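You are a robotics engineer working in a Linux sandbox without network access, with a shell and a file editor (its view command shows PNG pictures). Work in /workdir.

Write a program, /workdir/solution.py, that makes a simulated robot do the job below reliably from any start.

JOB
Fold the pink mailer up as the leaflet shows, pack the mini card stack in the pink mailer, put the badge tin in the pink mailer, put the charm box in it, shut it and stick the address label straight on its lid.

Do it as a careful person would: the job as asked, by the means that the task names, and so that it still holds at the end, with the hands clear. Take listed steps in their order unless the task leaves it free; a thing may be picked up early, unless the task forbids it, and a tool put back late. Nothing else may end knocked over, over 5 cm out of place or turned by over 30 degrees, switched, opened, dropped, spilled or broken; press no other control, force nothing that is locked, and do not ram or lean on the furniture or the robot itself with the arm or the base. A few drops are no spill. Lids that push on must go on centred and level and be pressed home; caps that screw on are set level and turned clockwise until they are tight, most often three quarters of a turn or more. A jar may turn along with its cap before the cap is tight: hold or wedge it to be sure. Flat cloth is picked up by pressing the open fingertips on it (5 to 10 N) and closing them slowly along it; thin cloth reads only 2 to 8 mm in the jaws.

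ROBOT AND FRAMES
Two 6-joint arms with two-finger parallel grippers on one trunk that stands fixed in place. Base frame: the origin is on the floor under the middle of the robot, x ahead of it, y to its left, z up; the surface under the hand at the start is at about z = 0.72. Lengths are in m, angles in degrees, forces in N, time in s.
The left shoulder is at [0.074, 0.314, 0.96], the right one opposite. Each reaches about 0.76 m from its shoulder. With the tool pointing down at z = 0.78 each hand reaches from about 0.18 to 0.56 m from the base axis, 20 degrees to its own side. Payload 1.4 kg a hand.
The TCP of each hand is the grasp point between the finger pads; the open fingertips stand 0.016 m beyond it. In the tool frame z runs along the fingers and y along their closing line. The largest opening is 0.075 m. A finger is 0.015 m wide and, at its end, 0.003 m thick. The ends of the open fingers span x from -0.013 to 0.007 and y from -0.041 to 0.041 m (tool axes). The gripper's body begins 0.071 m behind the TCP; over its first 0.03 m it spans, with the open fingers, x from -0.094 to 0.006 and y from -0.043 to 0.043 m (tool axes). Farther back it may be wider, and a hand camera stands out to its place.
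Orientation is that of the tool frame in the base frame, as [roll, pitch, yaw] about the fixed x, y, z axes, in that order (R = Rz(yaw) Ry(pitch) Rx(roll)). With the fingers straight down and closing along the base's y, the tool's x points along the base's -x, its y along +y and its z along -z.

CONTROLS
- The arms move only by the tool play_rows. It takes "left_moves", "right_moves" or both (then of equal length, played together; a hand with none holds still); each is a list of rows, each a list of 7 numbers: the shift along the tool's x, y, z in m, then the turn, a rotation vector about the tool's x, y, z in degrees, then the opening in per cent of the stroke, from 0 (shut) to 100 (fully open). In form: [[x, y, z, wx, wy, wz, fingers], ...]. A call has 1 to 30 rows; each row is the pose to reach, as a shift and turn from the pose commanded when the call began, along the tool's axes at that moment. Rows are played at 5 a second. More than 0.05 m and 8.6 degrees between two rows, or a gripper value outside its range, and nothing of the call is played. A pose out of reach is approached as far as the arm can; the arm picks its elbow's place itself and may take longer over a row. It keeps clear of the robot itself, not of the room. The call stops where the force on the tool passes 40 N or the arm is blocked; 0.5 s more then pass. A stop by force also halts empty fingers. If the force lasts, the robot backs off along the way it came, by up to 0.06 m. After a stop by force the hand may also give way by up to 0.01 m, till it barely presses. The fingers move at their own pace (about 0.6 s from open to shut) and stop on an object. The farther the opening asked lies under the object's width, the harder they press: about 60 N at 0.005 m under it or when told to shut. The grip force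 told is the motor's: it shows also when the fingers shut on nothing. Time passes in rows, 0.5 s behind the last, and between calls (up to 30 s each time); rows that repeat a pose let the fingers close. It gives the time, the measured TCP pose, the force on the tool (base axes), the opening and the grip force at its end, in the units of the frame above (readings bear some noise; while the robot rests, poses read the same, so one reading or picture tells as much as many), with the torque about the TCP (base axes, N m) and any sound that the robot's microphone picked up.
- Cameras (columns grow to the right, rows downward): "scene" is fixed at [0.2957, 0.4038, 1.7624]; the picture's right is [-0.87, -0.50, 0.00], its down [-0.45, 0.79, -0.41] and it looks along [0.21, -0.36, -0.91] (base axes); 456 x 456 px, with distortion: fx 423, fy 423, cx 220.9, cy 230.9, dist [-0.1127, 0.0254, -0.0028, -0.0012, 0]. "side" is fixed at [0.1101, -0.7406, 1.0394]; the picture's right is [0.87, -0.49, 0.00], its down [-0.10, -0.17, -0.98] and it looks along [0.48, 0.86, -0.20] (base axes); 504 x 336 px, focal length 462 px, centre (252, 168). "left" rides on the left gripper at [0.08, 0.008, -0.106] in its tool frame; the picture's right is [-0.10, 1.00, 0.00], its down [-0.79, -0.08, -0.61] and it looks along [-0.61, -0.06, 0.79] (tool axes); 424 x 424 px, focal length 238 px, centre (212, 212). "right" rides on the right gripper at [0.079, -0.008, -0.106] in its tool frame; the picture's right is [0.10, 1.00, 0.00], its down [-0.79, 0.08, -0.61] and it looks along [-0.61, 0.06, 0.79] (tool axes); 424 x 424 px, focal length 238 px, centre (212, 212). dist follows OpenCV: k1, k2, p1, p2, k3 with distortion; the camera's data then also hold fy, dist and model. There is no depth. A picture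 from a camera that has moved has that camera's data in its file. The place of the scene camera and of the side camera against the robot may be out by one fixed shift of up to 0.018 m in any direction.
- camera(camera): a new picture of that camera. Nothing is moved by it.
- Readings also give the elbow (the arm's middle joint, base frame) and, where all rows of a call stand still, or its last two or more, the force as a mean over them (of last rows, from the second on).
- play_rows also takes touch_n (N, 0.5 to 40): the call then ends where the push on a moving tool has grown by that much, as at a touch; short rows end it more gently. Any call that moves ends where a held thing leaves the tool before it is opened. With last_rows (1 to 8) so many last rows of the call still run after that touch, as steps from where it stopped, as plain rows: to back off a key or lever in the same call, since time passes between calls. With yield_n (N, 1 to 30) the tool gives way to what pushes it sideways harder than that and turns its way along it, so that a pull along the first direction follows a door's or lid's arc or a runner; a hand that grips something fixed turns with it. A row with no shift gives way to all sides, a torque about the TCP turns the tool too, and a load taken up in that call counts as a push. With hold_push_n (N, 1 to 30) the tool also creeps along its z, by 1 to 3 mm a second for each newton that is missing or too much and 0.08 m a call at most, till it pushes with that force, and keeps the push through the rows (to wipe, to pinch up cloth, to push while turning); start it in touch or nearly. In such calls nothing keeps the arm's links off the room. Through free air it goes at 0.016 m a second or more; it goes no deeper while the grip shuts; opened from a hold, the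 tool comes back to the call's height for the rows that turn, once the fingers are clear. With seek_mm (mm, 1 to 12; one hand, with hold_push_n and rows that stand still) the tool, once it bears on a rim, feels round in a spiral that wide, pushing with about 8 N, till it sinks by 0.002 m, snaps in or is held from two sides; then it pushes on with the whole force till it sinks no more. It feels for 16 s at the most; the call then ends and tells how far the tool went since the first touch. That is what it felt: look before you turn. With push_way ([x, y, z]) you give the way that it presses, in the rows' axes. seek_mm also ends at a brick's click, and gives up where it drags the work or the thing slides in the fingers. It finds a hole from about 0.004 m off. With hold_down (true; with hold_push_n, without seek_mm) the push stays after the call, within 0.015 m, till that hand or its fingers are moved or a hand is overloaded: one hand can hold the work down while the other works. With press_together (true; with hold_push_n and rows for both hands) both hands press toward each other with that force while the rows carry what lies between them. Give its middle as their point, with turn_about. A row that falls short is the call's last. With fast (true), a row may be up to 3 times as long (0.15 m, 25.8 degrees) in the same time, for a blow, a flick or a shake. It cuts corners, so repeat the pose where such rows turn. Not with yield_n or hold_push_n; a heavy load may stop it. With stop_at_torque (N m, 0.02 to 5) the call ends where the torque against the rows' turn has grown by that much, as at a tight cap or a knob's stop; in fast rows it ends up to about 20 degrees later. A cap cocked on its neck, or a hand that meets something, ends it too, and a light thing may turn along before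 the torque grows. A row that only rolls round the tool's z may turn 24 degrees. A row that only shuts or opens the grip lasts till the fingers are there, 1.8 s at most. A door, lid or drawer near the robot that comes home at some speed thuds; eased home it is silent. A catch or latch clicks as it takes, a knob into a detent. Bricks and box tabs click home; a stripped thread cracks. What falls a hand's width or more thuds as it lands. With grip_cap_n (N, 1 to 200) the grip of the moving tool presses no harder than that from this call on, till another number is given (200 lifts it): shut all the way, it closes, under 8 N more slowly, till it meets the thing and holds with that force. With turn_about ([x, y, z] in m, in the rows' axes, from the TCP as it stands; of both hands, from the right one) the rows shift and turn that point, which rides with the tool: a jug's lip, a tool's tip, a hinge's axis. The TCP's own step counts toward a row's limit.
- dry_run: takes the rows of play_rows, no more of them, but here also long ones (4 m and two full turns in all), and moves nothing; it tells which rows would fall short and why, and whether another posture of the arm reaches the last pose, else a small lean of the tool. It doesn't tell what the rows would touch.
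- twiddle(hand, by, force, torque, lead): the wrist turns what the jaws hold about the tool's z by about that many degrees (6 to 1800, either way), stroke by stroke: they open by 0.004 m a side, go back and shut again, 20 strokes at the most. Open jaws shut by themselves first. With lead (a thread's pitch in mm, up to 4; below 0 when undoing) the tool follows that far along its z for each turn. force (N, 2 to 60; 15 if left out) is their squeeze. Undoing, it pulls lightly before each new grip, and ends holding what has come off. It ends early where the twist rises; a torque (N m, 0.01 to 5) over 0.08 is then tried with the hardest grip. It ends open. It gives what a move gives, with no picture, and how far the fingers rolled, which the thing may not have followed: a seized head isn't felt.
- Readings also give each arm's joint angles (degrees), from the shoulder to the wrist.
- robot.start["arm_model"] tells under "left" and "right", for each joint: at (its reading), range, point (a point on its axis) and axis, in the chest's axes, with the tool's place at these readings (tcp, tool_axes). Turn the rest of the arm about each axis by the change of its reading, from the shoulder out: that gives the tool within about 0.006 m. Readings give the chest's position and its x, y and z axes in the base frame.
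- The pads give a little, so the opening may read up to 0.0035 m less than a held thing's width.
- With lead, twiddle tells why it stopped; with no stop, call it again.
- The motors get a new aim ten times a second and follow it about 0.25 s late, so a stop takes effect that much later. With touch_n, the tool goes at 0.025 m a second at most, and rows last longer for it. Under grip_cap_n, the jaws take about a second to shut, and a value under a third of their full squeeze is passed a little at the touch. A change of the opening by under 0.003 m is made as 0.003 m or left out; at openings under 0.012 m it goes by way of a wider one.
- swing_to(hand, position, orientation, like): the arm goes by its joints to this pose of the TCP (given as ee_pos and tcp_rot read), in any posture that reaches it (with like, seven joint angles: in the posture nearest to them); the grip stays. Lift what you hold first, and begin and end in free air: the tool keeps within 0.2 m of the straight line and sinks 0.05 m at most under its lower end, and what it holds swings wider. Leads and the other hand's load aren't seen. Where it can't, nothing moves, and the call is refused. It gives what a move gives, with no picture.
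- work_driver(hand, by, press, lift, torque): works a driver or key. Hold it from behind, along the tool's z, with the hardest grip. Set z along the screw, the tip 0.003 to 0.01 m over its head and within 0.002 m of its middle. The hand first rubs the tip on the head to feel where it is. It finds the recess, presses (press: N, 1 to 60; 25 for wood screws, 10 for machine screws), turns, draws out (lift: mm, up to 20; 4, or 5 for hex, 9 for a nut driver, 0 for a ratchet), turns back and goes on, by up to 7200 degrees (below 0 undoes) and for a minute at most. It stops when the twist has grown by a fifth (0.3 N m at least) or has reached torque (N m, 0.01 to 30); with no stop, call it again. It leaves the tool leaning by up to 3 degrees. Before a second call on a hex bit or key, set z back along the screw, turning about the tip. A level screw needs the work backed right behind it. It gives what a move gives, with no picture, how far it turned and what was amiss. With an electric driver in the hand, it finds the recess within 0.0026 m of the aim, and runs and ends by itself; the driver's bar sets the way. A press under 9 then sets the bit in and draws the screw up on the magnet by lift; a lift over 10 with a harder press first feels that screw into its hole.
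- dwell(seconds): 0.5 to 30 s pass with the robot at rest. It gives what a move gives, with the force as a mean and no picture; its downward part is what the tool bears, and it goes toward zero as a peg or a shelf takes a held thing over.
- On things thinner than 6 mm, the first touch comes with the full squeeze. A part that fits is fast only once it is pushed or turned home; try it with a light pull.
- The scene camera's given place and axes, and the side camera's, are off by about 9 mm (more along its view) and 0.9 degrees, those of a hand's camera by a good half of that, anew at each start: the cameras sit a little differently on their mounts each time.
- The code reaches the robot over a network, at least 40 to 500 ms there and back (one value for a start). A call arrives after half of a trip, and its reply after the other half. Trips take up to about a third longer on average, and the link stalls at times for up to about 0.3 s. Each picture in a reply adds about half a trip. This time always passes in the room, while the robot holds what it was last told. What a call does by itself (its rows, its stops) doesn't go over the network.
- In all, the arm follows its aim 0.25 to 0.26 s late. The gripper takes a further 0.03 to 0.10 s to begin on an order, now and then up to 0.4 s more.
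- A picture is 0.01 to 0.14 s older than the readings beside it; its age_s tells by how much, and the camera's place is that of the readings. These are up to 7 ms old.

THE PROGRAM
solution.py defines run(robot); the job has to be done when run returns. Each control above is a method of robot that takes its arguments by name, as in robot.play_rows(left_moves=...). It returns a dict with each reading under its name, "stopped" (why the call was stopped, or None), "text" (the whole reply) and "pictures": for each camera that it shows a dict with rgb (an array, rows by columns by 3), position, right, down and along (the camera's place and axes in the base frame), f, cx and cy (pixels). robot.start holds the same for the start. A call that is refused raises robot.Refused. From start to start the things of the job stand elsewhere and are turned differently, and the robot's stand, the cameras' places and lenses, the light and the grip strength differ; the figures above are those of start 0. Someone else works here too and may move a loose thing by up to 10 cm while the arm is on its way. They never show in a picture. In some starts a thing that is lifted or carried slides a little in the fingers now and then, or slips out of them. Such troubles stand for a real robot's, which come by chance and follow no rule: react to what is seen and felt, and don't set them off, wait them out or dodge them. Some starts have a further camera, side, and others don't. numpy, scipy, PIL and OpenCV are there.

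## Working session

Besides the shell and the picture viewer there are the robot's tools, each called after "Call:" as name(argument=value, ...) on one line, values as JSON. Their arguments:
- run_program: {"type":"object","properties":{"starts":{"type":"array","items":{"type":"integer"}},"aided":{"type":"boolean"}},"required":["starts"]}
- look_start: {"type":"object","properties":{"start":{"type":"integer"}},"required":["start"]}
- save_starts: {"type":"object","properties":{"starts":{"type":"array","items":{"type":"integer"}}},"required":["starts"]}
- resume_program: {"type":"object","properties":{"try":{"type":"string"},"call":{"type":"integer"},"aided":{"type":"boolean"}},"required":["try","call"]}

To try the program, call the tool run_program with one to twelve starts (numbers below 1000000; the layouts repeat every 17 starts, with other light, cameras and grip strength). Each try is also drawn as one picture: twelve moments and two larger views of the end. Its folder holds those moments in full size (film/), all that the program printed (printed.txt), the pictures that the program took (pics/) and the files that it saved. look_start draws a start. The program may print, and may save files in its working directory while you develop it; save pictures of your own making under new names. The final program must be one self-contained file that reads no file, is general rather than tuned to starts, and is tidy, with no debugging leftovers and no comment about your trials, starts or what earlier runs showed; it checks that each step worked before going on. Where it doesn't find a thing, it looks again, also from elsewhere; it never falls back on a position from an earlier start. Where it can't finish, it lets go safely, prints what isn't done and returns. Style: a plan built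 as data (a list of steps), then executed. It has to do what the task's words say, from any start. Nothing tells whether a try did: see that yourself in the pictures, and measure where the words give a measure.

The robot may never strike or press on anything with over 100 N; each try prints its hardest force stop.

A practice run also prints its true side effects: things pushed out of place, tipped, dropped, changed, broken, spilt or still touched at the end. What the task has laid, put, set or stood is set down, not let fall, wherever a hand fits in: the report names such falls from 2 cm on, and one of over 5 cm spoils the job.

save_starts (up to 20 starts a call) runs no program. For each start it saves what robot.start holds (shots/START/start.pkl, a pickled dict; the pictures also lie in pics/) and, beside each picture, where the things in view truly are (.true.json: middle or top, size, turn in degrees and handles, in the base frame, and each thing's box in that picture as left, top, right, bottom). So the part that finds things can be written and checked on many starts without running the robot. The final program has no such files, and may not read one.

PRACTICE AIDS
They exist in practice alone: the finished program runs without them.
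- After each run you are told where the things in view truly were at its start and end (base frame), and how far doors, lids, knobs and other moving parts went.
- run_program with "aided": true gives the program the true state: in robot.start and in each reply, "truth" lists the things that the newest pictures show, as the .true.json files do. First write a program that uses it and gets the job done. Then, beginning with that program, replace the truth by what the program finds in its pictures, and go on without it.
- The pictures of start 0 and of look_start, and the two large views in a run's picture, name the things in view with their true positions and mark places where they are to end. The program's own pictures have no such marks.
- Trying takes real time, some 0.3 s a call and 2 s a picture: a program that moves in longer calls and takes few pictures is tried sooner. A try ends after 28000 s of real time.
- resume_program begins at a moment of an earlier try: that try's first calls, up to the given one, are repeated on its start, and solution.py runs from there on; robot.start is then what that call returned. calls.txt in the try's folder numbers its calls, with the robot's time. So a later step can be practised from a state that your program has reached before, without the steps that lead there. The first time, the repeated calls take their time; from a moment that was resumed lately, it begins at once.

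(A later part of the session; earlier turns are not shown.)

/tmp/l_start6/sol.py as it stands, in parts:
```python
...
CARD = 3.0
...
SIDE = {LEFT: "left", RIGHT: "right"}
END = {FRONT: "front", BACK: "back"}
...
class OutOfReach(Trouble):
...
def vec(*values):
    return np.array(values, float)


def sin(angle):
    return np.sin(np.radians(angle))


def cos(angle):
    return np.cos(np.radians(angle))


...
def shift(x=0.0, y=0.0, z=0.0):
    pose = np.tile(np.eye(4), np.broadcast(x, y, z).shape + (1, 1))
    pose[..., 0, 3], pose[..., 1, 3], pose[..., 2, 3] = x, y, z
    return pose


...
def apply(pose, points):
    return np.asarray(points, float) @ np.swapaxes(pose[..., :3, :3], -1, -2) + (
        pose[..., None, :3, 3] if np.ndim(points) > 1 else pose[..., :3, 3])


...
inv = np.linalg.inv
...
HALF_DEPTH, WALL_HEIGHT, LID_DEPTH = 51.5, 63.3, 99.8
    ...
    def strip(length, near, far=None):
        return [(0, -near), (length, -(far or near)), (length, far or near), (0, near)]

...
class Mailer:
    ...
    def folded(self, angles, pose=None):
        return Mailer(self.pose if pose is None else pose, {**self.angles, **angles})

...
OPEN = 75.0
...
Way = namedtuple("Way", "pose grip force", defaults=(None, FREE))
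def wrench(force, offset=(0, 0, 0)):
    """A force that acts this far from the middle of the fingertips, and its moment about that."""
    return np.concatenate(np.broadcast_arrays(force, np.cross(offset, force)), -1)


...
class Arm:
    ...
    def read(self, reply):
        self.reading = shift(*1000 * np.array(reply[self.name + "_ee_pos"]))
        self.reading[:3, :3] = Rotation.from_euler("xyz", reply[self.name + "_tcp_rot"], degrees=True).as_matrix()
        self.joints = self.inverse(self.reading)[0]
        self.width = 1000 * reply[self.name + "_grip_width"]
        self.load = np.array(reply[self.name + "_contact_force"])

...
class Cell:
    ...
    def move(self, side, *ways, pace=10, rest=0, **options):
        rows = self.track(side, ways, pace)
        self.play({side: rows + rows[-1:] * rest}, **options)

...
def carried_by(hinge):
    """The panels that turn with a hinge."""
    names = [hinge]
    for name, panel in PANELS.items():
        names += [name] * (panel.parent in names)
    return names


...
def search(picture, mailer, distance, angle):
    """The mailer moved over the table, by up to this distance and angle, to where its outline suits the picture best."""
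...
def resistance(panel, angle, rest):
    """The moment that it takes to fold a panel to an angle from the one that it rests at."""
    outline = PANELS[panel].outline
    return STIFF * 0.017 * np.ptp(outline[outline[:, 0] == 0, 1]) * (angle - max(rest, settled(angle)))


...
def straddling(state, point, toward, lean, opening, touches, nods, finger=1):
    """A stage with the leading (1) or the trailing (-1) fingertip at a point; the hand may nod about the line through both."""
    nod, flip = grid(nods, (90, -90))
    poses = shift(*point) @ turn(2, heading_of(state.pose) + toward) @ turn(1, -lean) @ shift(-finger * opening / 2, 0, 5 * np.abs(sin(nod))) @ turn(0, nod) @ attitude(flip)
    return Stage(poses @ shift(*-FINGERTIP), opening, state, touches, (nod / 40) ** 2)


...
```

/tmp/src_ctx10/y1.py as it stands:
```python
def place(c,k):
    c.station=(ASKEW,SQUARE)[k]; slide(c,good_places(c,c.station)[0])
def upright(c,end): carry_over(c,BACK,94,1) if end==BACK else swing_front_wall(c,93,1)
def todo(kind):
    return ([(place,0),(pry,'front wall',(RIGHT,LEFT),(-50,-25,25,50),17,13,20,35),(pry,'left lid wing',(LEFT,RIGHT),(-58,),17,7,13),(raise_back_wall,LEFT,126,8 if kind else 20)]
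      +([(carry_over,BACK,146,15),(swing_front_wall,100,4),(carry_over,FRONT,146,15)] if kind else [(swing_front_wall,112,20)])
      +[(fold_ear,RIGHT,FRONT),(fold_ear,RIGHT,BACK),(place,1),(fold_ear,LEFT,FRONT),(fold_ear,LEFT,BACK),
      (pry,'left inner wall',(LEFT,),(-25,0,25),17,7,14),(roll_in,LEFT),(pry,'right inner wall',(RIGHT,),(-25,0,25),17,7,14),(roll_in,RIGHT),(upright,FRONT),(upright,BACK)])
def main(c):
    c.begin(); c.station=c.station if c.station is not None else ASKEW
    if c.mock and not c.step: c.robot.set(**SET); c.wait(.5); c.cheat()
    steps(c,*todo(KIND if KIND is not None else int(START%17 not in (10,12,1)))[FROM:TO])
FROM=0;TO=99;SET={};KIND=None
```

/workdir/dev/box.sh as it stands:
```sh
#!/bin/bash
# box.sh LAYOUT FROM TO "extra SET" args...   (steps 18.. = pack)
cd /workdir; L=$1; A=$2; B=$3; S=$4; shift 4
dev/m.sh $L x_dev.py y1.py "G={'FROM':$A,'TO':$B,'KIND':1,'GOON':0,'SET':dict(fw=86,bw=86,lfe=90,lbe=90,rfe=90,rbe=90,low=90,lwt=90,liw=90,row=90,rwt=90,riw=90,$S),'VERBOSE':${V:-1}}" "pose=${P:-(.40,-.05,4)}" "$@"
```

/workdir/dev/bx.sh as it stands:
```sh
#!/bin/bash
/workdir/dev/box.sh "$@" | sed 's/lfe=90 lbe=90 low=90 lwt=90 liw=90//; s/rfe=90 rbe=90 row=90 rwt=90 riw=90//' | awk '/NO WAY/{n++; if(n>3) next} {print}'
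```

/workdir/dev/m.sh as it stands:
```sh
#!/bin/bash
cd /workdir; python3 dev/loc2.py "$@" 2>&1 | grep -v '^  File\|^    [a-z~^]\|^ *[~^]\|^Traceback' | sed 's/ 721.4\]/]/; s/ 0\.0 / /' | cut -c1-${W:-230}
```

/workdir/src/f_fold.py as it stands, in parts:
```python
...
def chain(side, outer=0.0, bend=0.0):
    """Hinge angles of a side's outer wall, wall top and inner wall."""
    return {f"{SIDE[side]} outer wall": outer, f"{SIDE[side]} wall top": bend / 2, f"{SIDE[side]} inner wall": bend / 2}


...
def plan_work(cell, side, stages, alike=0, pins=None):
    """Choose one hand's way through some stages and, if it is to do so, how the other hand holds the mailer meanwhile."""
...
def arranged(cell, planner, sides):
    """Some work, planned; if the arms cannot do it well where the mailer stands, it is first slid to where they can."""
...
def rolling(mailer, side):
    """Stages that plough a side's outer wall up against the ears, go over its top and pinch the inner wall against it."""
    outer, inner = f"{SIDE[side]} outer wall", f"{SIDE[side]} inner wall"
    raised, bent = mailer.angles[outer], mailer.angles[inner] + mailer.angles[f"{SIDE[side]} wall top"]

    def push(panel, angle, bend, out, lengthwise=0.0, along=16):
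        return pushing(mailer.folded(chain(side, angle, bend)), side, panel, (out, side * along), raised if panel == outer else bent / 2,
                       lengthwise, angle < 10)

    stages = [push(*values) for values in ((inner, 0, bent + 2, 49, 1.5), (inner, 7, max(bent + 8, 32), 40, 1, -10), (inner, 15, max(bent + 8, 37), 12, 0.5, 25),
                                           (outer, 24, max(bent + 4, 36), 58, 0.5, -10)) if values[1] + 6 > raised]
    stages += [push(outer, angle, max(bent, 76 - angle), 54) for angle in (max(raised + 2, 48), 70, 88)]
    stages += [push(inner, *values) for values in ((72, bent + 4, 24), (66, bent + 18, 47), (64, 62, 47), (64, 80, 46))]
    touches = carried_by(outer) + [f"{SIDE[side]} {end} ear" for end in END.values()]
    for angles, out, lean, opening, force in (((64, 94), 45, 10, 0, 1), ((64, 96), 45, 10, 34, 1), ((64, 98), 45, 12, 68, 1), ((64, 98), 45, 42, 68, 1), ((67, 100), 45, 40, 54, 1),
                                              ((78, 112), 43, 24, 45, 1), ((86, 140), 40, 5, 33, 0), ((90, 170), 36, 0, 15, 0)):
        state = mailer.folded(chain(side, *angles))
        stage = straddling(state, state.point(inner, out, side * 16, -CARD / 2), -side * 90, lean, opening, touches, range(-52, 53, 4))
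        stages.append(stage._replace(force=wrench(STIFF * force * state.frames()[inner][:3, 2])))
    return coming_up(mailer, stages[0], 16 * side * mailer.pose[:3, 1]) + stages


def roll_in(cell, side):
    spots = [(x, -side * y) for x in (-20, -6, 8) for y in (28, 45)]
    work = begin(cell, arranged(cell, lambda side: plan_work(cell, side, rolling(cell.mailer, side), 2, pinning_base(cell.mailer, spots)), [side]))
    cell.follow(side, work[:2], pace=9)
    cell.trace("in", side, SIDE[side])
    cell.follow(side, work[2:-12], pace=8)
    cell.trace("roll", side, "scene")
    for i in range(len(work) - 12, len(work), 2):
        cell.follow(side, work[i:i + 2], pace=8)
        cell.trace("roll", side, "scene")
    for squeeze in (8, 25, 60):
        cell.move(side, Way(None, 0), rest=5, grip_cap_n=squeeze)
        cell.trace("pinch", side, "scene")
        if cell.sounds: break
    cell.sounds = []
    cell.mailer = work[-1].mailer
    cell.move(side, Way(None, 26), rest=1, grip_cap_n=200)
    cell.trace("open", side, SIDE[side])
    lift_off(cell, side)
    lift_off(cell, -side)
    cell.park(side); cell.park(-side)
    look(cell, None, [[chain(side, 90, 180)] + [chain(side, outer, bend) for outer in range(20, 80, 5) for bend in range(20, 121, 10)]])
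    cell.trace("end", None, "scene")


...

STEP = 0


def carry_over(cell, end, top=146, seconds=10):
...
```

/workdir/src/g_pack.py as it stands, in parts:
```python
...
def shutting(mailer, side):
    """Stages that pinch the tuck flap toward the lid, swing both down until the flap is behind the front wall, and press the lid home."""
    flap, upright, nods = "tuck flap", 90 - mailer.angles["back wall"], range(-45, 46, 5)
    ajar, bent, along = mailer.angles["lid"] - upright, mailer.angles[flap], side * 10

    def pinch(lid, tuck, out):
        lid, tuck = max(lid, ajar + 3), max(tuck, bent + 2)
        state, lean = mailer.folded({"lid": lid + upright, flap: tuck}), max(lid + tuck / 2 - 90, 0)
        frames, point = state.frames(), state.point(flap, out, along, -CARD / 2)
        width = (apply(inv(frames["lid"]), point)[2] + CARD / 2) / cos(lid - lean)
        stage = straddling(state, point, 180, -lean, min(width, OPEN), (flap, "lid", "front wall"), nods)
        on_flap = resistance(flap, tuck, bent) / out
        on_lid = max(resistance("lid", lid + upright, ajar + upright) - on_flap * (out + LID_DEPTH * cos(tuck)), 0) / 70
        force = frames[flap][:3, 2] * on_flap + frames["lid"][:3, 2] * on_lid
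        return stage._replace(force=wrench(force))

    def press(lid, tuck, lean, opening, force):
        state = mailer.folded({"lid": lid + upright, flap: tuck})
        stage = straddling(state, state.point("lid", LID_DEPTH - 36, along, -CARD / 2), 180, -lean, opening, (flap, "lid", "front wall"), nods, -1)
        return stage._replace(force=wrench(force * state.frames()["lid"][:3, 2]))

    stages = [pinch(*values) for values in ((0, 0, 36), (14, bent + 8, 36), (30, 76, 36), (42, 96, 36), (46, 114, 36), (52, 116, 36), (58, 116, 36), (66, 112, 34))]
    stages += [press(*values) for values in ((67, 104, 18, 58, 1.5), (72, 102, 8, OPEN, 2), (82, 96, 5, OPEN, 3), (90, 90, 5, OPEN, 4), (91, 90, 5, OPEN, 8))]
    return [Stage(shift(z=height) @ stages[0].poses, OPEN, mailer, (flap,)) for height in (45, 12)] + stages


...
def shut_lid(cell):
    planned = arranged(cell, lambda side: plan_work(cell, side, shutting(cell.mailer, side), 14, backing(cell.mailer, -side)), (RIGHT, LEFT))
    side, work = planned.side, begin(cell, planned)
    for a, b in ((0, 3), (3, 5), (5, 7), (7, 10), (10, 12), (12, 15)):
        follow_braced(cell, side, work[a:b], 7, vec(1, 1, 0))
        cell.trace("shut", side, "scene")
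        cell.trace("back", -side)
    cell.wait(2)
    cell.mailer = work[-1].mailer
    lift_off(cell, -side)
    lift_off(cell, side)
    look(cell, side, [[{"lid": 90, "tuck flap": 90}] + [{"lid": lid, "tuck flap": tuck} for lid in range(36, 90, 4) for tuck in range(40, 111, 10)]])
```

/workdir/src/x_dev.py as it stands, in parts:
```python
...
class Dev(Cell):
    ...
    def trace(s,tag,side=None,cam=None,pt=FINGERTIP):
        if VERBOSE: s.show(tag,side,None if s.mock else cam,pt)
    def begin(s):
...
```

```bash
cd /workdir && python3 - <<'E'
s=open('src/g_pack.py').read()
old=s[s.index("    def pinch(lid, tuck, out):"):s.index("    def press(lid")]
new='''    def pinch(lid, tuck, slack):
        lid, tuck, out = max(lid, ajar + 3), max(tuck, bent + 2), 37
        state, lean = mailer.folded({"lid": lid + upright, flap: tuck}), max(lid + tuck / 2 - 95, 0)
        frames, point = state.frames(), state.point(flap, out, along, -CARD / 2)
        width = (apply(inv(frames["lid"]), point)[2] + CARD / 2) / cos(lid - lean)
        stage = straddling(state, point, 180, -lean, min(width + slack, OPEN), (flap, "lid", "front wall"), nods)
        across = resistance(flap, tuck, bent) / out
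        lengthwise = (resistance("lid", lid + upright, ajar + upright) - across * (out + LID_DEPTH * cos(tuck))) / LID_DEPTH / sin(tuck)
        return stage._replace(force=wrench(frames[flap][:3, :3] @ vec(lengthwise, 0, across)))

'''
s=s.replace(old,new)
s=s.replace("((0, 0, 36), (14, bent + 8, 36), (30, 76, 36), (42, 96, 36), (46, 114, 36), (52, 116, 36), (58, 116, 36), (66, 112, 34))",
"((0, 0, OPEN), (22, bent + 9, OPEN), (39, 77, OPEN), (45, 94, 25), (46, 114, 12), (52, 116, 4), (58, 116, 0), (66, 112, 0))")
open('src/g_pack.py','w').write(s)
E
for m in .45 .9; do W=300 dev/bx.sh 6 24 25 "llw=103,rlw=103,tf=53" film=1.2 "win=(17,31)" mu_table=.4 mu_finger=$m | grep -v 'thread\|things' | cut -c1-150; done
```

```text
   SOUND #3 a click
>> shut_lid
#7 t17 shut tip[ 63.6  -9.9 189. ] err[-0.3  0.1 -0. ] F[9.9 2.3 3.7] w75.0 lag [5. 1.] | [399.9 -50. ] 4.0 fw=86 bw=88 l=2.3 tf=55  llw=103  rlw=103
#7 t17 back tip[62.1  7.6 47. ] err[ 0.1 -0.3  0.2] F[-6.9  2.9  2.6] w0.0 lag [5. 0.] | [399.9 -50. ] 4.0 fw=86 bw=88 l=2.3 tf=55  llw=103  rlw=103
#8 t20 shut tip[ -4.6 -10.  129.2] err[-1.3  0.  -0.3] F[6.3 1.  2.6] w75.0 lag [4. 1.] | [402.8 -50.1] 4.1 fw=86 bw=91 l=42 tf=71  llw=103  rlw=103
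#8 t20 back tip[61.3  6.7 46.6] err[-0.8 -1.3 -0.3] F[-6.9  2.9  2.7] w0.0 lag [7. 1.] | [402.8 -50.1] 4.1 fw=86 bw=91 l=42 tf=71  llw=103  rlw=103
#9 t22 shut tip[ -8.3 -12.3 102.1] err[-6.6 -2.3 -3.7] F[1.4 1.2 1.8] w57.7 lag [19.  5.] | [403.6 -51.4] 5.3 fw=86 bw=90 l=54 tf=107  llw=103  rlw=10
#9 t22 back tip[62.3  6.4 46.7] err[ 0.2 -1.6 -0.2] F[-1.8  2.6  2.8] w-0.0 lag [17.  3.] | [403.6 -51.4] 5.3 fw=86 bw=90 l=54 tf=107  llw=103  rlw=10
#10 t24 shut tip[-22.5 -14.4  76.1] err[-4.4 -4.4 -4.7] F[ 0.1  1.7 -0.7] w46.9 lag [23.  5.] | [405.  -52.3] 6.5 fw=86 bw=91 l=73 tf=103  llw=103  rl
#10 t24 back tip[63.   6.5 46.7] err[ 1.  -1.5 -0.2] F[-1.2  2.6  2.6] w-0.0 lag [19.  4.] | [405.  -52.3] 6.5 fw=86 bw=91 l=73 tf=103  llw=103  rlw=1
#11 t26 shut tip[-41.6 -10.5  81.8] err[ 0.1 -0.5 -0.8] F[-5.1 -1.8  1.9] w75.0 lag [12.  3.] | [398.4 -51.9] 6.0 fw=84 bw=91 l=70 tf=57 lfe=90 lbe=90
#11 t26 back tip[61.5  5.4 46.2] err[-0.6 -2.6 -0.7] F[-4.9  1.2  1.4] w0.0 lag [4. 0.] | [398.4 -51.9] 6.0 fw=84 bw=91 l=70 tf=57 lfe=90 lbe=90 low=9
#12 t27 shut tip[-45.9 -10.7  67.5] err[-0.5 -0.7  3.6] F[-1.9 -0.8 15.9] w74.9 lag [36.  5.] | [397.6 -52.2] 6.0 fw=91 bw=91 l=87 tf=47 lfe=90 lbe=90
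#12 t27 back tip[61.5  5.4 46.1] err[-0.6 -2.6 -0.8] F[-4.6  1.4  1.8] w0.0 lag [4. 0.] | [397.6 -52.2] 6.0 fw=91 bw=91 l=87 tf=47 lfe=90 lbe=90 low=9
#15 t33 done | [393.9 -57.6] 5.4 fw=87 bw=90 l=49 tf=58 lfe=90 lbe=90 low=90 lwt=89 liw=90 llw=103 rfe=90 rbe=90 row=90 rwt=89 riw=90 rlw=103
near {'d': 0.067, 'who': ('left_f-1_0', 'right_f-1_0'), 'call': 9} hits []
   SOUND #3 a click
>> shut_lid
#7 t17 shut tip[ 63.4  -9.8 190.1] err[-0.5  0.2  1.1] F[9.8 2.2 4.1] w75.0 lag [4. 1.] | [399.8 -50.1] 4.0 fw=86 bw=87 l=2.1 tf=59  llw=103  rlw=103
#7 t17 back tip[62.2  7.7 47. ] err[ 0.1 -0.3  0.2] F[-6.9  2.9  2.6] w0.0 lag [5. 0.] | [399.8 -50.1] 4.0 fw=86 bw=87 l=2.1 tf=59  llw=103  rlw=103
#8 t20 shut tip[ -5.4 -10.4 128.9] err[-2.1 -0.4 -0.6] F[6.2 0.9 2.6] w75.0 lag [4. 2.] | [402.6 -50.2] 4.3 fw=86 bw=90 l=39 tf=78  llw=103  rlw=103
#8 t20 back tip[61.6  7.1 46.7] err[-0.5 -1.  -0.1] F[-7.   3.1  2.8] w0.0 lag [7. 1.] | [402.6 -50.2] 4.3 fw=86 bw=90 l=39 tf=78  llw=103  rlw=103
#9 t22 shut tip[ -4.7 -11.7 103.6] err[-3.  -1.7 -2.3] F[2.2 1.3 1.5] w57.7 lag [15.  4.] | [403.  -51. ] 5.1 fw=86 bw=90 l=48 tf=113  llw=103  rlw=10
#9 t22 back tip[62.   6.9 46.8] err[-0.1 -1.2 -0.1] F[-2.3  3.   3. ] w-0.0 lag [17.  3.] | [403.  -51. ] 5.1 fw=86 bw=90 l=48 tf=113  llw=103  rlw=10
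#10 t24 shut tip[-18.1 -12.4  80. ] err[ 0.1 -2.4 -0.8] F[ 0.8  1.9 -0.4] w46.9 lag [17.  4.] | [403.2 -51.3] 5.4 fw=86 bw=90 l=67 tf=113  llw=103  rl
#10 t24 back tip[62.4  6.8 46.9] err[ 0.3 -1.3  0. ] F[-1.6  3.   2.8] w-0.0 lag [19.  3.] | [403.2 -51.3] 5.4 fw=86 bw=90 l=67 tf=113  llw=103  rlw=1
#11 t26 shut tip[-41.1 -10.2  82.2] err[ 0.6 -0.2 -0.4] F[-5.1 -1.8  2. ] w75.0 lag [13.  3.] | [398.1 -50.6] 5.8 fw=84 bw=91 l=69 tf=59 lfe=90 lbe=90
#11 t26 back tip[61.7  6.3 46.6] err[-0.4 -1.8 -0.3] F[-5.5  1.8  1.7] w0.0 lag [5. 0.] | [398.1 -50.6] 5.8 fw=84 bw=91 l=69 tf=59 lfe=90 lbe=90 low=9
#12 t27 shut tip[-45.5 -10.5  67.5] err[-0.1 -0.5  3.6] F[-1.8 -0.7 15.7] w74.9 lag [37.  6.] | [397.4 -50.8] 5.7 fw=91 bw=91 l=87 tf=48 lfe=90 lbe=90
#12 t27 back tip[61.8  6.3 46.5] err[-0.3 -1.8 -0.4] F[-5.1  1.9  2. ] w-0.0 lag [5. 0.] | [397.4 -50.8] 5.7 fw=91 bw=91 l=87 tf=48 lfe=90 lbe=90 low=
#15 t33 done | [392.1 -62.1] 5.5 fw=87 bw=89 l=48 tf=59 lfe=90 lbe=90 low=90 lwt=89 liw=90 llw=103 rfe=90 rbe=90 row=90 rwt=89 riw=90 rlw=103
near {'d': 0.066, 'who': ('left_f-1_0', 'right_f-1_0'), 'call': 9} hits []
```

```bash
cd /workdir && W=300 dev/bx.sh 6 24 25 "llw=103,rlw=103,tf=53" film=.25 "win=(23.5,26.5)" "log=(23.6,26,.15)" "eye=(.36,-.45,.86)" mu_table=.4 mu_finger=.7 | grep -v 'thread\|things\|^#' | cut -c1-220
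```

```text
   SOUND #3 a click
>> shut_lid
  t23.7 [404. -52. 721.] 6 fw=86 bw=91 l=70 tf=107  llw=103  rlw=103 table:base=2 bw:lf-1_0=4 tf:rf1_0=4
  t23.9 [404. -52. 721.] 6 fw=86 bw=91 l=70 tf=107  llw=103  rlw=103 table:base=2 bw:lf-1_0=4 tf:rf1_0=4
  t24.0 [404. -52. 721.] 6 fw=86 bw=91 l=70 tf=107  llw=103  rlw=103 table:base=2 bw:lf-1_0=4 tf:rf1_0=4
  t24.2 [404. -52. 721.] 6 fw=86 bw=91 l=70 tf=107  llw=103  rlw=103 table:base=2 bw:lf-1_0=4 tf:rf1_0=4
  t24.3 [404. -52. 721.] 6 fw=86 bw=91 l=70 tf=107  llw=103  rlw=103 table:base=2 bw:lf-1_0=4 tf:rf1_0=4
  t24.5 [404. -52. 721.] 6 fw=84 bw=91 l=71 tf=99  llw=103  rlw=103 fw:tf=2 lwt:lfe=2 rwt:rfe=2
  t24.6 [403. -52. 722.] 6 fw=84 bw=90 l=71 tf=98 lfe=90 lbe=90 low=90 lwt=89 liw=90 llw=103 rfe=90 rbe=90 row=90 rwt=89 riw=90 rlw=103 fw:tf=2 lwt:lfe=1 rwt:rfe=1
  t24.8 [399. -52. 722.] 6 fw=84 bw=86 l=68 tf=93 lfe=90 lbe=90 low=90 lwt=89 liw=90 llw=103 rfe=90 rbe=90 row=90 rwt=89 riw=90 rlw=103 fw:tf=2 lwt:lfe=1 rwt:rfe=1
  t24.9 [397. -52. 721.] 6 fw=84 bw=85 l=67 tf=93 lfe=90 lbe=90 low=90 lwt=89 liw=90 llw=103 rfe=90 rbe=90 row=90 rwt=89 riw=90 rlw=103 fw:tf=2 lwt:lfe=2 rwt:rfe=2
  t25.1 [400. -51. 722.] 6 0.1 fw=84 bw=91 l=67 tf=70 lfe=90 lbe=90 low=90 lwt=89 liw=90 llw=103 rfe=90 rbe=90 row=90 rwt=89 riw=90 rlw=103 table:base=3 lid:rf-1_0=2
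  t25.2 [399. -52. 722.] 6 fw=84 bw=91 l=69 tf=64 lfe=90 lbe=90 low=90 lwt=89 liw=90 llw=103 rfe=90 rbe=90 row=90 rwt=89 riw=90 rlw=103 table:base=1 lid:rf-1_0=1
  t25.4 [397. -52. 721.] 6 fw=84 bw=91 l=69 tf=62 lfe=90 lbe=90 low=90 lwt=89 liw=90 llw=103 rfe=90 rbe=90 row=90 rwt=89 riw=90 rlw=103 table:base=1 lid:rf-1_0=1
  t25.5 [396. -52. 721.] 6 fw=84 bw=91 l=69 tf=60 lfe=90 lbe=90 low=90 lwt=89 liw=90 llw=103 rfe=90 rbe=90 row=90 rwt=89 riw=90 rlw=103 table:base=1 lid:rf-1_0=2
  t25.7 [396. -52. 721.] 6 fw=84 bw=91 l=69 tf=59 lfe=90 lbe=90 low=90 lwt=89 liw=90 llw=103 rfe=90 rbe=90 row=90 rwt=89 riw=90 rlw=103 table:base=2 lid:rf-1_0=2
  t25.8 [396. -52. 721.] 6 fw=84 bw=91 l=69 tf=59 lfe=90 lbe=90 low=90 lwt=89 liw=90 llw=103 rfe=90 rbe=90 row=90 rwt=89 riw=90 rlw=103 table:base=2 lid:rf-1_0=2
  t26.0 [396. -52. 721.] 6 fw=84 bw=91 l=71 tf=58 lfe=90 lbe=90 low=90 lwt=89 liw=90 llw=103 rfe=90 rbe=90 row=90 rwt=89 riw=90 rlw=103 table:base=2 lid:rf-1_0=2
near {'d': 0.066, 'who': ('left_f-1_0', 'right_f-1_0'), 'call': 9} hits []
```

```bash
cd /workdir && python3 - <<'E'
s=open('src/g_pack.py').read()
s=s.replace("((67, 104, 18, 58, 1.5), (72, 102, 8, OPEN, 2), (82, 96, 5, OPEN, 3), (90, 90, 5, OPEN, 4), (91, 90, 5, OPEN, 8))",
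"((74, 100, 20, 45, 2), (80, 95, 12, 56, 2.5), (86, 92, 6, 70, 3), (91, 90, 5, OPEN, 4), (92, 90, 5, OPEN, 8))")
s=s.replace("for a, b in ((0, 3), (3, 5), (5, 7), (7, 10), (10, 12), (12, 15)):","for a, b in ((0, 3), (3, 5), (5, 7), (7, 9), (9, 12), (12, 15)):")
open('src/g_pack.py','w').write(s)
E
for m in .45 .9; do W=300 dev/bx.sh 6 24 25 "llw=103,rlw=103,tf=53" film=1.2 "win=(17,31)" mu_table=.4 mu_finger=$m | grep -v 'thread\|things\| back' | cut -c1-150; done
```

```text
   SOUND #3 a click
>> shut_lid
#7 t17 shut tip[ 63.6  -9.9 189. ] err[-0.3  0.1 -0. ] F[9.9 2.3 3.7] w75.0 lag [5. 1.] | [399.8 -50. ] 4.0 fw=86 bw=88 l=2.3 tf=55  llw=103  rlw=103
#8 t20 shut tip[ -4.7 -10.  129.2] err[-1.4  0.  -0.3] F[6.3 1.  2.6] w75.0 lag [4. 1.] | [402.6 -50.1] 4.0 fw=86 bw=91 l=42 tf=71  llw=103  rlw=103
#9 t22 shut tip[ -7.9 -12.6 102.2] err[-6.2 -2.6 -3.6] F[1.5 1.1 1.7] w57.7 lag [19.  4.] | [402.6 -51.7 721.5] 5.5 fw=86 bw=89 l=56 tf=106  llw=103  
#10 t24 shut tip[-18.9 -13.3  86.5] err[-4.8 -3.3 -4.3] F[0.3 1.7 0.5] w44.5 lag [21.  5.] | [402.2 -52.1] 6.0 fw=86 bw=87 l=69 tf=106  llw=103  rlw=1
#11 t26 shut tip[-33.  -11.1  73.3] err[ 1.5 -1.1 -0.1] F[-5.  -2.1  2.8] w56.0 lag [15.  3.] | [402.3 -51.1] 6.6 fw=84 bw=91 l=79 tf=97  llw=103  rlw
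#12 t27 shut tip[-43.2 -11.8  61.3] err[ 2.3 -1.8 -1.5] F[-5.7 -2.   9.6] w75.0 lag [29.  5.] | [400.6 -51.3] 6.5 fw=84 bw=91 l=93 tf=87 lfe=90 lbe=90
#15 t33 done | [400.6 -51.3] 6.5 fw=84 bw=91 l=93 tf=87  llw=103  rlw=103
near {'d': 0.063, 'who': ('left_f-1_0', 'right_f-1_0'), 'call': 14} hits []
   SOUND #3 a click
>> shut_lid
#7 t17 shut tip[ 63.4  -9.8 190.1] err[-0.5  0.2  1.1] F[9.8 2.2 4. ] w75.0 lag [4. 1.] | [399.8 -50.1] 4.0 fw=86 bw=87 l=2.1 tf=59  llw=103  rlw=103
#8 t20 shut tip[ -5.4 -10.2 129. ] err[-2.1 -0.2 -0.5] F[6.2 0.9 2.6] w75.0 lag [4. 2.] | [402.1 -50.1] 4.2 fw=86 bw=90 l=39 tf=78  llw=103  rlw=103
#9 t22 shut tip[ -4.6 -11.8 103.6] err[-2.8 -1.8 -2.3] F[2.2 1.2 1.6] w57.7 lag [15.  4.] | [402.2 -51.1] 5.1 fw=86 bw=89 l=49 tf=112  llw=103  rlw=10
#10 t24 shut tip[-14.1 -12.6  89.6] err[ 0.  -2.6 -1.2] F[1.2 1.7 0.5] w44.5 lag [16.  4.] | [401.7 -51.6] 5.5 fw=86 bw=88 l=62 tf=116  llw=103  rlw=1
#11 t26 shut tip[-31.8 -10.6  74.1] err[ 2.6 -0.6  0.7] F[-4.8 -2.1  2.9] w56.1 lag [17.  4.] | [400.8 -49.5] 5.5 fw=84 bw=91 l=77 tf=97 lfe=90 lbe=90
#12 t27 shut tip[-42.5 -11.4  61.4] err[ 2.9 -1.4 -1.3] F[-5.2 -1.8  9.4] w75.0 lag [29.  5.] | [398.7 -50.1] 5.4 fw=84 bw=91 l=93 tf=87 lfe=90 lbe=90
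#15 t33 done | [398.2 -50.3] 5.3 fw=84 bw=91 l=93 tf=87  llw=103  rlw=103
near {'d': 0.063, 'who': ('left_f-1_0', 'right_f-1_0'), 'call': 12} hits []
```

```bash
cd /workdir && (W=170 dev/m.sh 6 x_dev.py y1.py film=1000 "G={'FROM':3,'TO':9,'KIND':1,'GOON':0,'SET':dict(fw=20,llw=18),'VERBOSE':0}" "pose=(.393,-.064,30)" mu_table=.45 mu_finger=.7 > /tmp/m1.txt &  W=170 dev/m.sh 23 x_dev.py y1.py film=1000 "G={'FROM':10,'TO':18,'KIND':1,'GOON':0,'SET':dict(fw=78,bw=78,llw=10,rfe=72,rbe=72),'VERBOSE':0}" "pose=(.4,-.05,4)" mu_table=.45 mu_finger=.7 > /tmp/m2.txt; wait); cat /tmp/m1.txt /tmp/m2.txt | grep -v 'level\|NO WAY'
```

```text
>> raise_back_wall 1 126
#15 t45 done | [395.5 -61.3] 35.0 fw=20 bw=60 l=7.7 llw=16
>> carry_over 1 146
   slide 47 [-8.1 -9.1 15. ]
   slide 35 [28.6 11.6  5.6]
   slide 23 [-22.8  -4.6   0.5]
   slide 15 [14.7  1.8 -0.2]
#32 t122 done | [412.2 -42.9] 20.7 fw=19 bw=81 l=8.7 llw=17
>> swing_front_wall 100 4
#41 t146 done | [419.2 -42.1] 21.1 fw=50 bw=81 l=8.9 llw=17
>> carry_over -1 146
#51 t190 done | [430.8 -30. ] 29.6 fw=75 bw=81 l=8.7 llw=17
>> fold_ear -1 -1
#61 t218 done | [430.8 -29.9] 29.6 fw=74 bw=81 l=8.9 llw=17 rfe=73
>> fold_ear -1 1
   slide 84 [78.1 -7.   9.6]
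   slide 3 [ 2.4 -1.8 -0.1]
#73 t258 done | [357.9 -50.9] 19.9 fw=74 bw=81 l=8.9 llw=17 rfe=72 rbe=74
near {'d': 0.01, 'who': ('right_cap7', 'beam'), 'call': 35} hits [('lcap7', 'left_lid_wing'), ('lrail', 'front_wall'), ('rrail', 'front_wall'), ('rrail', 'right_lid_wing'
>> fold_ear 1 -1
#12 t32 done | [400.1 -50. ] 4.0 fw=77 bw=77 l=-0.5 lfe=75 llw=10 rfe=72 rbe=72
>> fold_ear 1 1
#22 t62 done | [400.1 -49.9] 4.0 fw=78 bw=77 l=-0.8 lfe=75 lbe=73 llw=10 rfe=72 rbe=72
>> pry left inner wall
#44 t95 done | [400.  -56. ] 6.6 fw=78 bw=77 l=-0.5 lfe=75 lbe=73 liw=24 llw=10 rfe=72 rbe=72
>> roll_in 1
#65 t151 done | [400.8 -58.8] 7.3 fw=78 bw=76 l=-0.6 lfe=75 lbe=73 low=20 lwt=56 liw=29 llw=10 rfe=72 rbe=72
>> pry right inner wall
#86 t181 done | [395.6 -49.5] 2.4 fw=78 bw=77 l=-0.5 lfe=75 lbe=73 low=20 lwt=56 liw=28 llw=10 rfe=72 rbe=72 riw=24
>> roll_in -1
   slide 83 [  6.5 -46.6 -22.6]
   slide 5 [ 0.2 -2.9 -1.4]
   TROUBLE the arms cannot get at the work
#90 t193 recovered | [371.4 -12.6] 23.6 fw=78 bw=77 l=-0.7 lfe=75 lbe=73 low=20 lwt=56 liw=28 llw=10 rfe=72 rbe=72 rwt=-0.5 riw=23
#91 t196 recovered | [371.4 -12.6] 23.6 fw=78 bw=77 l=-0.7 lfe=75 lbe=73 low=20 lwt=55 liw=28 llw=10 rfe=72 rbe=72 riw=23
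>> roll_in -1
   TROUBLE the arms cannot get at the work
sol.Trouble: the arms cannot get at the work

near {'d': 0.012, 'who': ('left_cap7', 'beam'), 'call': 7} hits []
```

```bash
cd /workdir && cat dev/roll.sh; W=200 dev/m.sh 6 x_dev.py y1.py film=1.5 "win=(17,40)" "G={'FROM':13,'TO':14,'KIND':1,'GOON':0,'SET':dict(fw=78,bw=77,llw=10,rfe=72,rbe=72,lfe=75,lbe=73,liw=24),'VERBOSE':2}" "pose=(.4,-.056,6.6)" mu_table=.45 mu_finger=.7 | sed 's/llw=10 rfe=72 rbe=72//'
```

```text
#!/bin/bash
# roll.sh mu walls [more]
cd /workdir; W=260 dev/m.sh 6 x_dev.py y1.py film=3 "G={'FROM':10,'TO':12,'SET':dict(fw=$2,bw=$2,llw=10,lfe=85,lbe=85,rfe=85,rbe=85),'VERBOSE':2,'STEP':0,'HARD':999}" "pose=(.393,-.044,15)" mu_table=.9 mu_finger=$1 "${@:3}" 2>&1 | sed -n '/>> roll/,$p' | sed 's/ F\[.*\] w/ w/; s/lag.*fw=/fw=/; s/llw.*rbe=[0-9]*//; s/ l=[-0-9.]*//' | head -${N:-34}
>> roll_in 1
   thread left 1.1s room 14 effort 59 {'mailer': (-2, 8), 'table': (-2, 5)} 0/-65/60 0/-75/70 20/-82/60 40/-80/48 60/-90/36 40/-90/36 20/-60/24 2/-26/22 2/-30/23 5/-72/43 4/-72/41 3/-55/29 1/-11/24 0/
   thread right 1.5s room 42 effort 7 {'mailer': (-2, 0)} 40/45/36
#7 t19 in tip[-16.2 223.   16.2] err[-0.2  0.   0.4] F[-1.7  3.5  5.6] w0.0 lag [4. 0.] | [400.  -56. ] 6.6 fw=78 bw=76 lfe=75 lbe=73 liw=24 
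#9 t27 roll tip[-17.3  96.4  54.5] err[-1.3  0.4 -0.8] F[-1.   3.9 -2.3] w-0.0 lag [9. 1.] | [400.1 -56. ] 6.6 fw=76 bw=74 l=-0.7 lfe=89 lbe=89 low=89 liw=24 
#10 t29 roll tip[-16.2 103.9 112. ] err[-0.2  0.1 -0.1] F[ 0.7  2.2 -3.8] w-0.0 lag [6. 1.] | [400.1 -56. ] 6.6 fw=76 bw=74 l=-0.7 lfe=81 lbe=80 low=63 lwt=15 liw=34 
#11 t32 roll tip[-15.6  77.3  95.4] err[ 0.4 -1.3  1.2] F[ 0.6  0.6 -3.7] w0.0 lag [3. 1.] | [400.1 -56. ] 6.6 fw=77 bw=74 l=-0.7 lfe=79 lbe=78 low=59 lwt=39 liw=47 
#12 t34 roll tip[-17.   87.2  81.1] err[-1.  -1.3  1. ] F[ 3.4 -5.   0. ] w34.0 lag [2. 0.] | [400.1 -56. ] 6.6 fw=77 bw=75 l=-0.7 lfe=76 lbe=75 low=52 lwt=45 liw=47 
#13 t36 roll tip[-15.8 128.   38.5] err[  0.2  31.3 -19.4] F[ 1.5 11.6  8.1] w68.3 lag [29.  6.] | [400.1 -56. ] 6.6 fw=77 bw=75 l=-0.7 lfe=76 lbe=74 low=10 lwt=55 liw=27 
#14 t38 roll tip[-15.9 118.5  38.6] err[  0.1  43.5 -15.7] F[-2.6 15.8  7.9] w57.3 lag [39.  7.] | [400.3 -56.6] 6.7 fw=78 bw=75 l=-0.7 lfe=88 lbe=74 low=19 lwt=96 liw=24 
#15 t39 roll tip[-17.2 123.3  34.6] err[-1.2 42.3  2.7] F[-2.2 14.4 10.1] w16.4 lag [40.  7.] | [400.8 -58.8] 7.3 fw=78 bw=75 l=-0.6 lfe=76 lbe=74 lwt=94 liw=30 
#16 t41 pinch tip[-17.1 115.7  30.6] err[-1.1 34.7 -1.3] F[-1.8 10.7  6.6] w22.0 lag [32.  6.] | [400.8 -58.8] 7.3 fw=78 bw=75 l=-0.6 lfe=83 lbe=74 lwt=93 liw=44 
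#17 t43 pinch tip[-17.1 116.3  32.4] err[-1.1 35.3  0.5] F[-0.9  8.   7.4] w20.0 lag [33.  6.] | [400.8 -58.8] 7.3 fw=78 bw=76 l=-0.6 lfe=79 lbe=74 lwt=97 liw=37 
#18 t45 pinch tip[-17.1 117.5  34.1] err[-1.1 36.5  2.1] F[-1.6  7.9  8.8] w18.3 lag [34.  7.] | [400.8 -58.9] 7.3 fw=78 bw=76 l=-0.6 lfe=76 lbe=74 lwt=98 liw=34 
#19 t46 open tip[-16.   96.8  32.7] err[-0.  15.8  0.8] F[-1.8  7.3  5. ] w26.0 lag [15.  2.] | [400.8 -58.9] 7.3 fw=79 bw=76 l=-0.6 lfe=116 lbe=89 low=14 lwt=94 liw=62 
#23 t58 end | [400.8 -59.1] 7.3 fw=78 bw=75 l=-0.7 lfe=75 lbe=73 low=20 lwt=55 liw=29 
#23 t58 done | [400.8 -59.1] 7.3 fw=78 bw=75 l=-0.7 lfe=75 lbe=73 low=20 lwt=55 liw=29 
near {'d': 0.027, 'who': ('left_rail', 'right_rail'), 'call': 20} hits []
```

```bash
cd /workdir && python3 - <<'E'
s=open('src/f_fold.py').read()
old=s[s.index("    stages += [push(inner, *values) for values in ((72, bent + 4, 24)"):s.index("        state = mailer.folded(chain(side, *angles))")]
new='''    stages += [push(inner, *values) for values in ((72, bent + 4, 22), (68, bent + 18, R0), (67, 62, R0), (66, 78, R0))]
    touches = carried_by(outer) + [f"{SIDE[side]} {end} ear" for end in END.values()]
    for angles, out, lean, opening, force in (((T0, 90), R0, 10, 0, 1), ((T0, 92), R0, 10, 34, 1), ((T0, 94), R0, 12, 68, 1), ((T0, 94), R0, 42, 68, 1), ((68, 100), R0 + 1, 40, R0 + 10, 1),
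                                              ((78, 112), R0 + 2, 24, R0 + 3, 1), ((86, 140), 40, 5, 33, 0), ((90, 170), 36, 0, 15, 0)):
'''
s=s.replace(old,new).replace("STEP = 0\n","STEP = 0\nR0, T0 = 37, 64\n")
open('src/f_fold.py','w').write(s)
E
cat > dev/roll.sh <<'E'
#!/bin/bash
# roll.sh mu "G extras" [more]
cd /workdir; W=260 dev/m.sh ${L:-6} x_dev.py y1.py film=${F:-1000} "G={'FROM':13,'TO':14,'KIND':1,'GOON':0,'SET':dict(fw=78,bw=77,llw=10,rfe=72,rbe=72,lfe=75,lbe=73,liw=24),'VERBOSE':1,$2}" "pose=(.4,-.056,6.6)" mu_table=.45 mu_finger=$1 "${@:3}" 2>&1 | grep ' roll \| pinch \| end \|TROUB\|Err\|SOUND' | python3 -c "
import sys,re
o=[]
for l in sys.stdin:
    g=lambda k:(re.search(k+r'=([-\d.]+)',l) or [0,'0'])[1]
    e=re.search(r'err\[([^\]]*)\]',l)
    o.append(f\"{g('low')}/{float(g('lwt'))+float(g('liw')):.0f}\"+(f'({max(abs(float(v)) for v in e[1].split()):.0f})' if e else '') if '|' in l else l.strip())
print('$1 $2:',' '.join(o))"
E
for g in "'R0':37" "'R0':31"; do (dev/roll.sh .4 $g; dev/roll.sh 1.1 $g) & L=23 dev/roll.sh .7 $g; wait; done
```

```text
  File "<string>", line 8
    print('.7 'R0':37:',' '.join(o))
          ^^^^^^^
SyntaxError: invalid syntax. Perhaps you forgot a comma?
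  File "<string>", line 8
    print('.4 'R0':37:',' '.join(o))
          ^^^^^^^
SyntaxError: invalid syntax. Perhaps you forgot a comma?
  File "<string>", line 8
    print('1.1 'R0':37:',' '.join(o))
          ^^^^^^^^
SyntaxError: invalid syntax. Perhaps you forgot a comma?
  File "<string>", line 8
    print('.7 'R0':31:',' '.join(o))
          ^^^^^^^
SyntaxError: invalid syntax. Perhaps you forgot a comma?
  File "<string>", line 8
    print('.4 'R0':31:',' '.join(o))
          ^^^^^^^
SyntaxError: invalid syntax. Perhaps you forgot a comma?
  File "<string>", line 8
    print('1.1 'R0':31:',' '.join(o))
          ^^^^^^^^
SyntaxError: invalid syntax. Perhaps you forgot a comma?
```

```bash
cd /workdir && python3 - <<'E'
s=open('dev/roll.sh').read()
s=s.replace("""print('$1 $2:',' '.join(o))\"""","""print(*sys.argv[1:],' '.join(o))\" \"$1\" \"$2\"""")
open('dev/roll.sh','w').write(s)
E
for g in "'R0':37" "'R0':31"; do (dev/roll.sh .4 $g; dev/roll.sh 1.1 $g) & L=23 dev/roll.sh .7 $g; wait; done
```

```text
.4 'R0':37 89/24(1) 64/52(0) 62/85(1) 55/101(3) 51/105(0) 81/112(2) 90/165(11) 90/163(11) 90/168(11) 90/168(11) 50/92
.7 'R0':37 89/24(1) 65/50(0) 61/85(1) 55/100(3) 51/105(1) 83/110(1) 90/164(13) 90/163(12) 90/168(12) 90/169(12) 50/91
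1.1 'R0':37 64/109(15) 39/81(0) 27/69(1) 27/69(3) 2.9/59(2) 22/66(4) 22/67(1) 22/67(4) 22/67(4) 22/68(3) 22/67
.4 'R0':31 89/24(1) 65/51(0) 65/81(1) 58/99(3) 52/104(1) 82/110(1) 90/164(12) 90/163(12) 90/168(12) 90/169(12) 50/92
.7 'R0':31 88/24(2) 66/50(1) 65/81(1) 61/95(3) 56/100(0) 84/108(1) 90/164(13) 90/163(13) 90/168(13) 90/168(13) 50/91
1.1 'R0':31 82/105(18) 47/77(0) 48/98(2) 45/108(3) 40/111(1) 81/108(2) 90/165(14) 91/167(13) 90/175(13) SOUND #18 a click 90/176(13) 88/156
```

```bash
cd /workdir && W=220 dev/m.sh 6 x_dev.py y1.py film=1.5 "win=(32,48)" "log=(37,45,1)" "G={'FROM':13,'TO':14,'KIND':1,'GOON':0,'R0':32,'SET':dict(fw=78,bw=77,llw=10,rfe=72,rbe=72,lfe=75,lbe=73,liw=24),'VERBOSE':2}" "pose=(.4,-.056,6.6)" mu_table=.45 mu_finger=.7 | sed 's/llw=10 rfe=72 rbe=72//' | tail -20
```

```text
#10 t28 roll tip[-16.7 103.4  97.1] err[-0.7  0.4 -0.6] F[-5.5  2.3  1.7] w-0.0 lag [1. 1.] | [400.1 -56. ] 6.6 fw=76 bw=74 l=-0.7 lfe=82 lbe=80 low=66 lwt=15 liw=34 
#11 t30 roll tip[-16.3  86.7  87.3] err[-0.3 -1.1  0.6] F[-3.6  5.1  0.7] w-0.0 lag [6. 1.] | [400.1 -56. ] 6.6 fw=76 bw=74 l=-0.7 lfe=82 lbe=80 low=65 lwt=37 liw=44 
#12 t31 roll tip[-16.6  99.2  79.2] err[-0.6 -2.6  1.3] F[ 3.5 -5.  -0.4] w34.0 lag [3. 0.] | [400.1 -56. ] 6.6 fw=77 bw=74 l=-0.7 lfe=80 lbe=79 low=61 lwt=46 liw=50 
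#13 t34 roll tip[-16.4 110.   56.3] err[-0.4 -0.2  0.2] F[ 1.2 -0.1  5.5] w68.0 lag [9. 1.] | [400.1 -56. ] 6.6 fw=77 bw=74 l=-0.7 lfe=78 lbe=77 low=56 lwt=49 liw=51 
#14 t36 roll tip[-16.3  80.1  59.1] err[-0.3  0.6  0.9] F[-3.6  4.9  3.8] w35.0 lag [9. 2.] | [400.1 -56. ] 6.6 fw=76 bw=74 l=-0.8 lfe=88 lbe=87 low=84 lwt=56 liw=52 
#15 t37 roll tip[-14.9  81.7  45.5] err[ 1.1  0.7 13.3] F[-4.9 10.  10. ] w16.2 lag [16.  1.] | [400.1 -56. ] 6.6 fw=76 bw=74 l=-0.8 lfe=92 lbe=92 low=90 lwt=60 liw=104 
  t38.0 [400. -56. 721.] 7 fw=76 bw=74 lfe=92 lbe=93 low=90 lwt=58 liw=105  table:base=26 table:row=7 base:rf-1_0=24 lwt:lfe=3 lfe:liw=1 lwt:lbe=57 lbe:liw=34 low:lf1_0=10 liw:lf-1_0=8
  t39.0 [400. -56. 721.] 7 fw=76 bw=74 lfe=92 lbe=93 low=90 lwt=57 liw=106  table:base=25 table:row=7 base:rf-1_0=24 lwt:lfe=3 lfe:liw=1 lwt:lbe=54 lbe:liw=32 low:lf1_0=9 liw:lf-1_0=7
#16 t39 pinch tip[-14.6  81.2  45.3] err[ 1.4  0.2 13. ] F[-5.   8.   9.8] w16.7 lag [16.  1.] | [400.1 -56. ] 6.6 fw=76 bw=74 l=-0.8 lfe=92 lbe=93 low=90 lwt=57 liw=106 
  t40.0 [400. -56. 721.] 7 fw=76 bw=74 lfe=92 lbe=93 low=90 lwt=56 liw=111  table:base=25 table:row=8 base:rf-1_0=24 lwt:lfe=16 lfe:liw=10 lwt:lbe=231 lbe:liw=142 low:lf1_0=27 liw:lf-1_0=24
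  t41.0 [400. -56. 721.] 7 fw=77 bw=74 lfe=92 lbe=92 low=90 lwt=55 liw=113  table:base=25 table:row=8 base:rf-1_0=24 lwt:lfe=17 lfe:liw=10 lwt:lbe=225 lbe:liw=138 low:lf1_0=27 liw:lf-1_0=24
#17 t41 pinch tip[-14.6  82.3  45.3] err[ 1.4  1.2 13. ] F[-5.5  7.7  9.5] w14.3 lag [16.  1.] | [400.1 -56. ] 6.6 fw=76 bw=74 l=-0.7 lfe=92 lbe=92 low=90 lwt=55 liw=113 
  t42.0 [400. -56. 721.] 7 fw=77 bw=74 lfe=92 lbe=92 low=90 lwt=54 liw=114  table:base=25 table:row=8 base:rf-1_0=24 lwt:lfe=21 lfe:liw=13 lwt:lbe=270 lbe:liw=167 low:lf1_0=32 liw:lf-1_0=29
#18 t43 pinch tip[-14.5  82.5  45.3] err[ 1.5  1.4 13. ] F[-5.6  7.4  9.7] w13.8 lag [16.  1.] | [400.2 -56. ] 6.6 fw=77 bw=74 l=-0.7 lfe=92 lbe=92 low=90 lwt=53 liw=115 
  t43.0 [400. -56. 721.] 7 fw=77 bw=74 lfe=92 lbe=92 low=90 lwt=53 liw=115  table:base=25 table:row=8 base:rf-1_0=24 lwt:lfe=22 lfe:liw=13 lwt:lbe=268 lbe:liw=165 low:lf1_0=33 liw:lf-1_0=29
  t44.0 [400. -56. 721.] 7 fw=77 bw=74 lfe=89 lbe=89 low=88 lwt=62 liw=92  table:base=20 table:row=6 base:rf-1_0=24 lwt:lbe=3 lbe:liw=2 low:lf1_0=1 liw:lf-1_0=2
#19 t44 open tip[-13.2  78.5  38.7] err[ 2.8 -2.6  6.4] F[-1.8  3.5  4.7] w26.1 lag [11.  1.] | [400.2 -56. ] 6.6 fw=77 bw=74 l=-0.7 lfe=89 lbe=89 low=88 lwt=62 liw=92 
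#23 t56 end | [400.2 -56. ] 6.6 fw=77 bw=75 l=-0.7 lfe=76 lbe=74 low=50 lwt=32 liw=59 
#23 t56 done | [400.2 -56. ] 6.6 fw=77 bw=75 l=-0.7 lfe=76 lbe=74 low=50 lwt=32 liw=59 
near {'d': 0.015, 'who': ('left_rail', 'right_rail'), 'call': 19} hits []
```

```bash
cd /workdir && python3 - <<'E'
s=open('src/f_fold.py').read()
s=s.replace("R0, T0 = 37, 64","R0, T0 = 32, 64")
s=s.replace('''        if cell.sounds: break
    cell.sounds = []
''','''        if cell.sounds: break
    else:
        cell.move(side, Way(None, 22), Way(shift(z=-12) @ cell.arms[side].target), rest=1, pace=4, grip_cap_n=200)
        cell.trace("deeper", side, SIDE[side])
        cell.move(side, Way(None, 0), rest=6)
        cell.trace("pinch", side, "scene")
    cell.sounds = []
''')
s=s.replace('''    work = begin(cell, arranged(cell, lambda side: plan_work(cell, side, rolling(''','''    cell.sounds = []
    work = begin(cell, arranged(cell, lambda side: plan_work(cell, side, rolling(''')
open('src/f_fold.py','w').write(s)
E
W=220 dev/m.sh 6 x_dev.py y1.py film=100 "G={'FROM':15,'TO':16,'KIND':1,'GOON':0,'SET':dict(fw=84,bw=84,llw=10,rfe=72,rbe=72,lfe=90,lbe=90,low=90,lwt=90,liw=90,riw=24),'VERBOSE':1}" "pose=(.396,-.05,2.4)" mu_table=.45 mu_finger=.7 | sed 's/lfe=.*llw=10//; s/F\[.*\] w/w/' | tail -22 & W=220 dev/m.sh 23 x_dev.py y1.py film=100 "G={'FROM':15,'TO':16,'KIND':1,'GOON':0,'SET':dict(fw=78,bw=78,llw=10,rfe=72,rbe=72,lfe=75,lbe=75,low=50,lwt=32,liw=59,riw=24),'VERBOSE':1}" "pose=(.396,-.05,2.4)" mu_table=.45 mu_finger=.7 | grep 'thread\|TROU\|NO\|slide\|done' | cut -c1-150| head -12 > /tmp/m2.txt; wait; cat /tmp/m2.txt
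```

```text
#7 t18 recovered | [371.  -12.2] 23.8 fw=84 bw=84  rfe=72 rbe=72 riw=23
#8 t21 recovered | [371.  -12.2] 23.8 fw=84 bw=84  rfe=72 rbe=72 riw=24
>> roll_in -1
   NO WAY right [371. -12.  24.]
   NO WAY right [385. -50.  30.]
   NO WAY right [415. -50.  25.]
   NO WAY right [385. -70.  20.]
   NO WAY right [400. -50.  40.]
   NO WAY right [355. -70.  30.]
   NO WAY right [385. -30.  20.]
   NO WAY right [370. -70.  40.]
   NO WAY right [430. -50.  35.]
   NO WAY right [355. -30.  30.]
   NO WAY right [355. -50.  20.]
   NO WAY right [385. -10.  30.]
   NO WAY right [370. -30.  40.]
   NO WAY right [415. -10.  25.]
   NO WAY right [355. -90.  20.]
   TROUBLE the arms cannot get at the work
sol.Trouble: the arms cannot get at the work

near {'d': 0.053, 'who': ('right_rail', 'beam'), 'call': 6} hits []
   NO WAY right [396. -50.   2.]
   NO WAY right [400. -70.  25.]
   NO WAY right [385. -70.  35.]
   NO WAY right [370. -50.  25.]
   NO WAY right [415. -50.  35.]
   NO WAY right [400. -30.  25.]
   NO WAY right [385. -70.  15.]
   NO WAY right [430. -50.  25.]
   NO WAY right [385. -30.  35.]
   NO WAY right [415. -50.  15.]
   NO WAY right [355. -50.  35.]
   NO WAY right [355. -90.  30.]
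```

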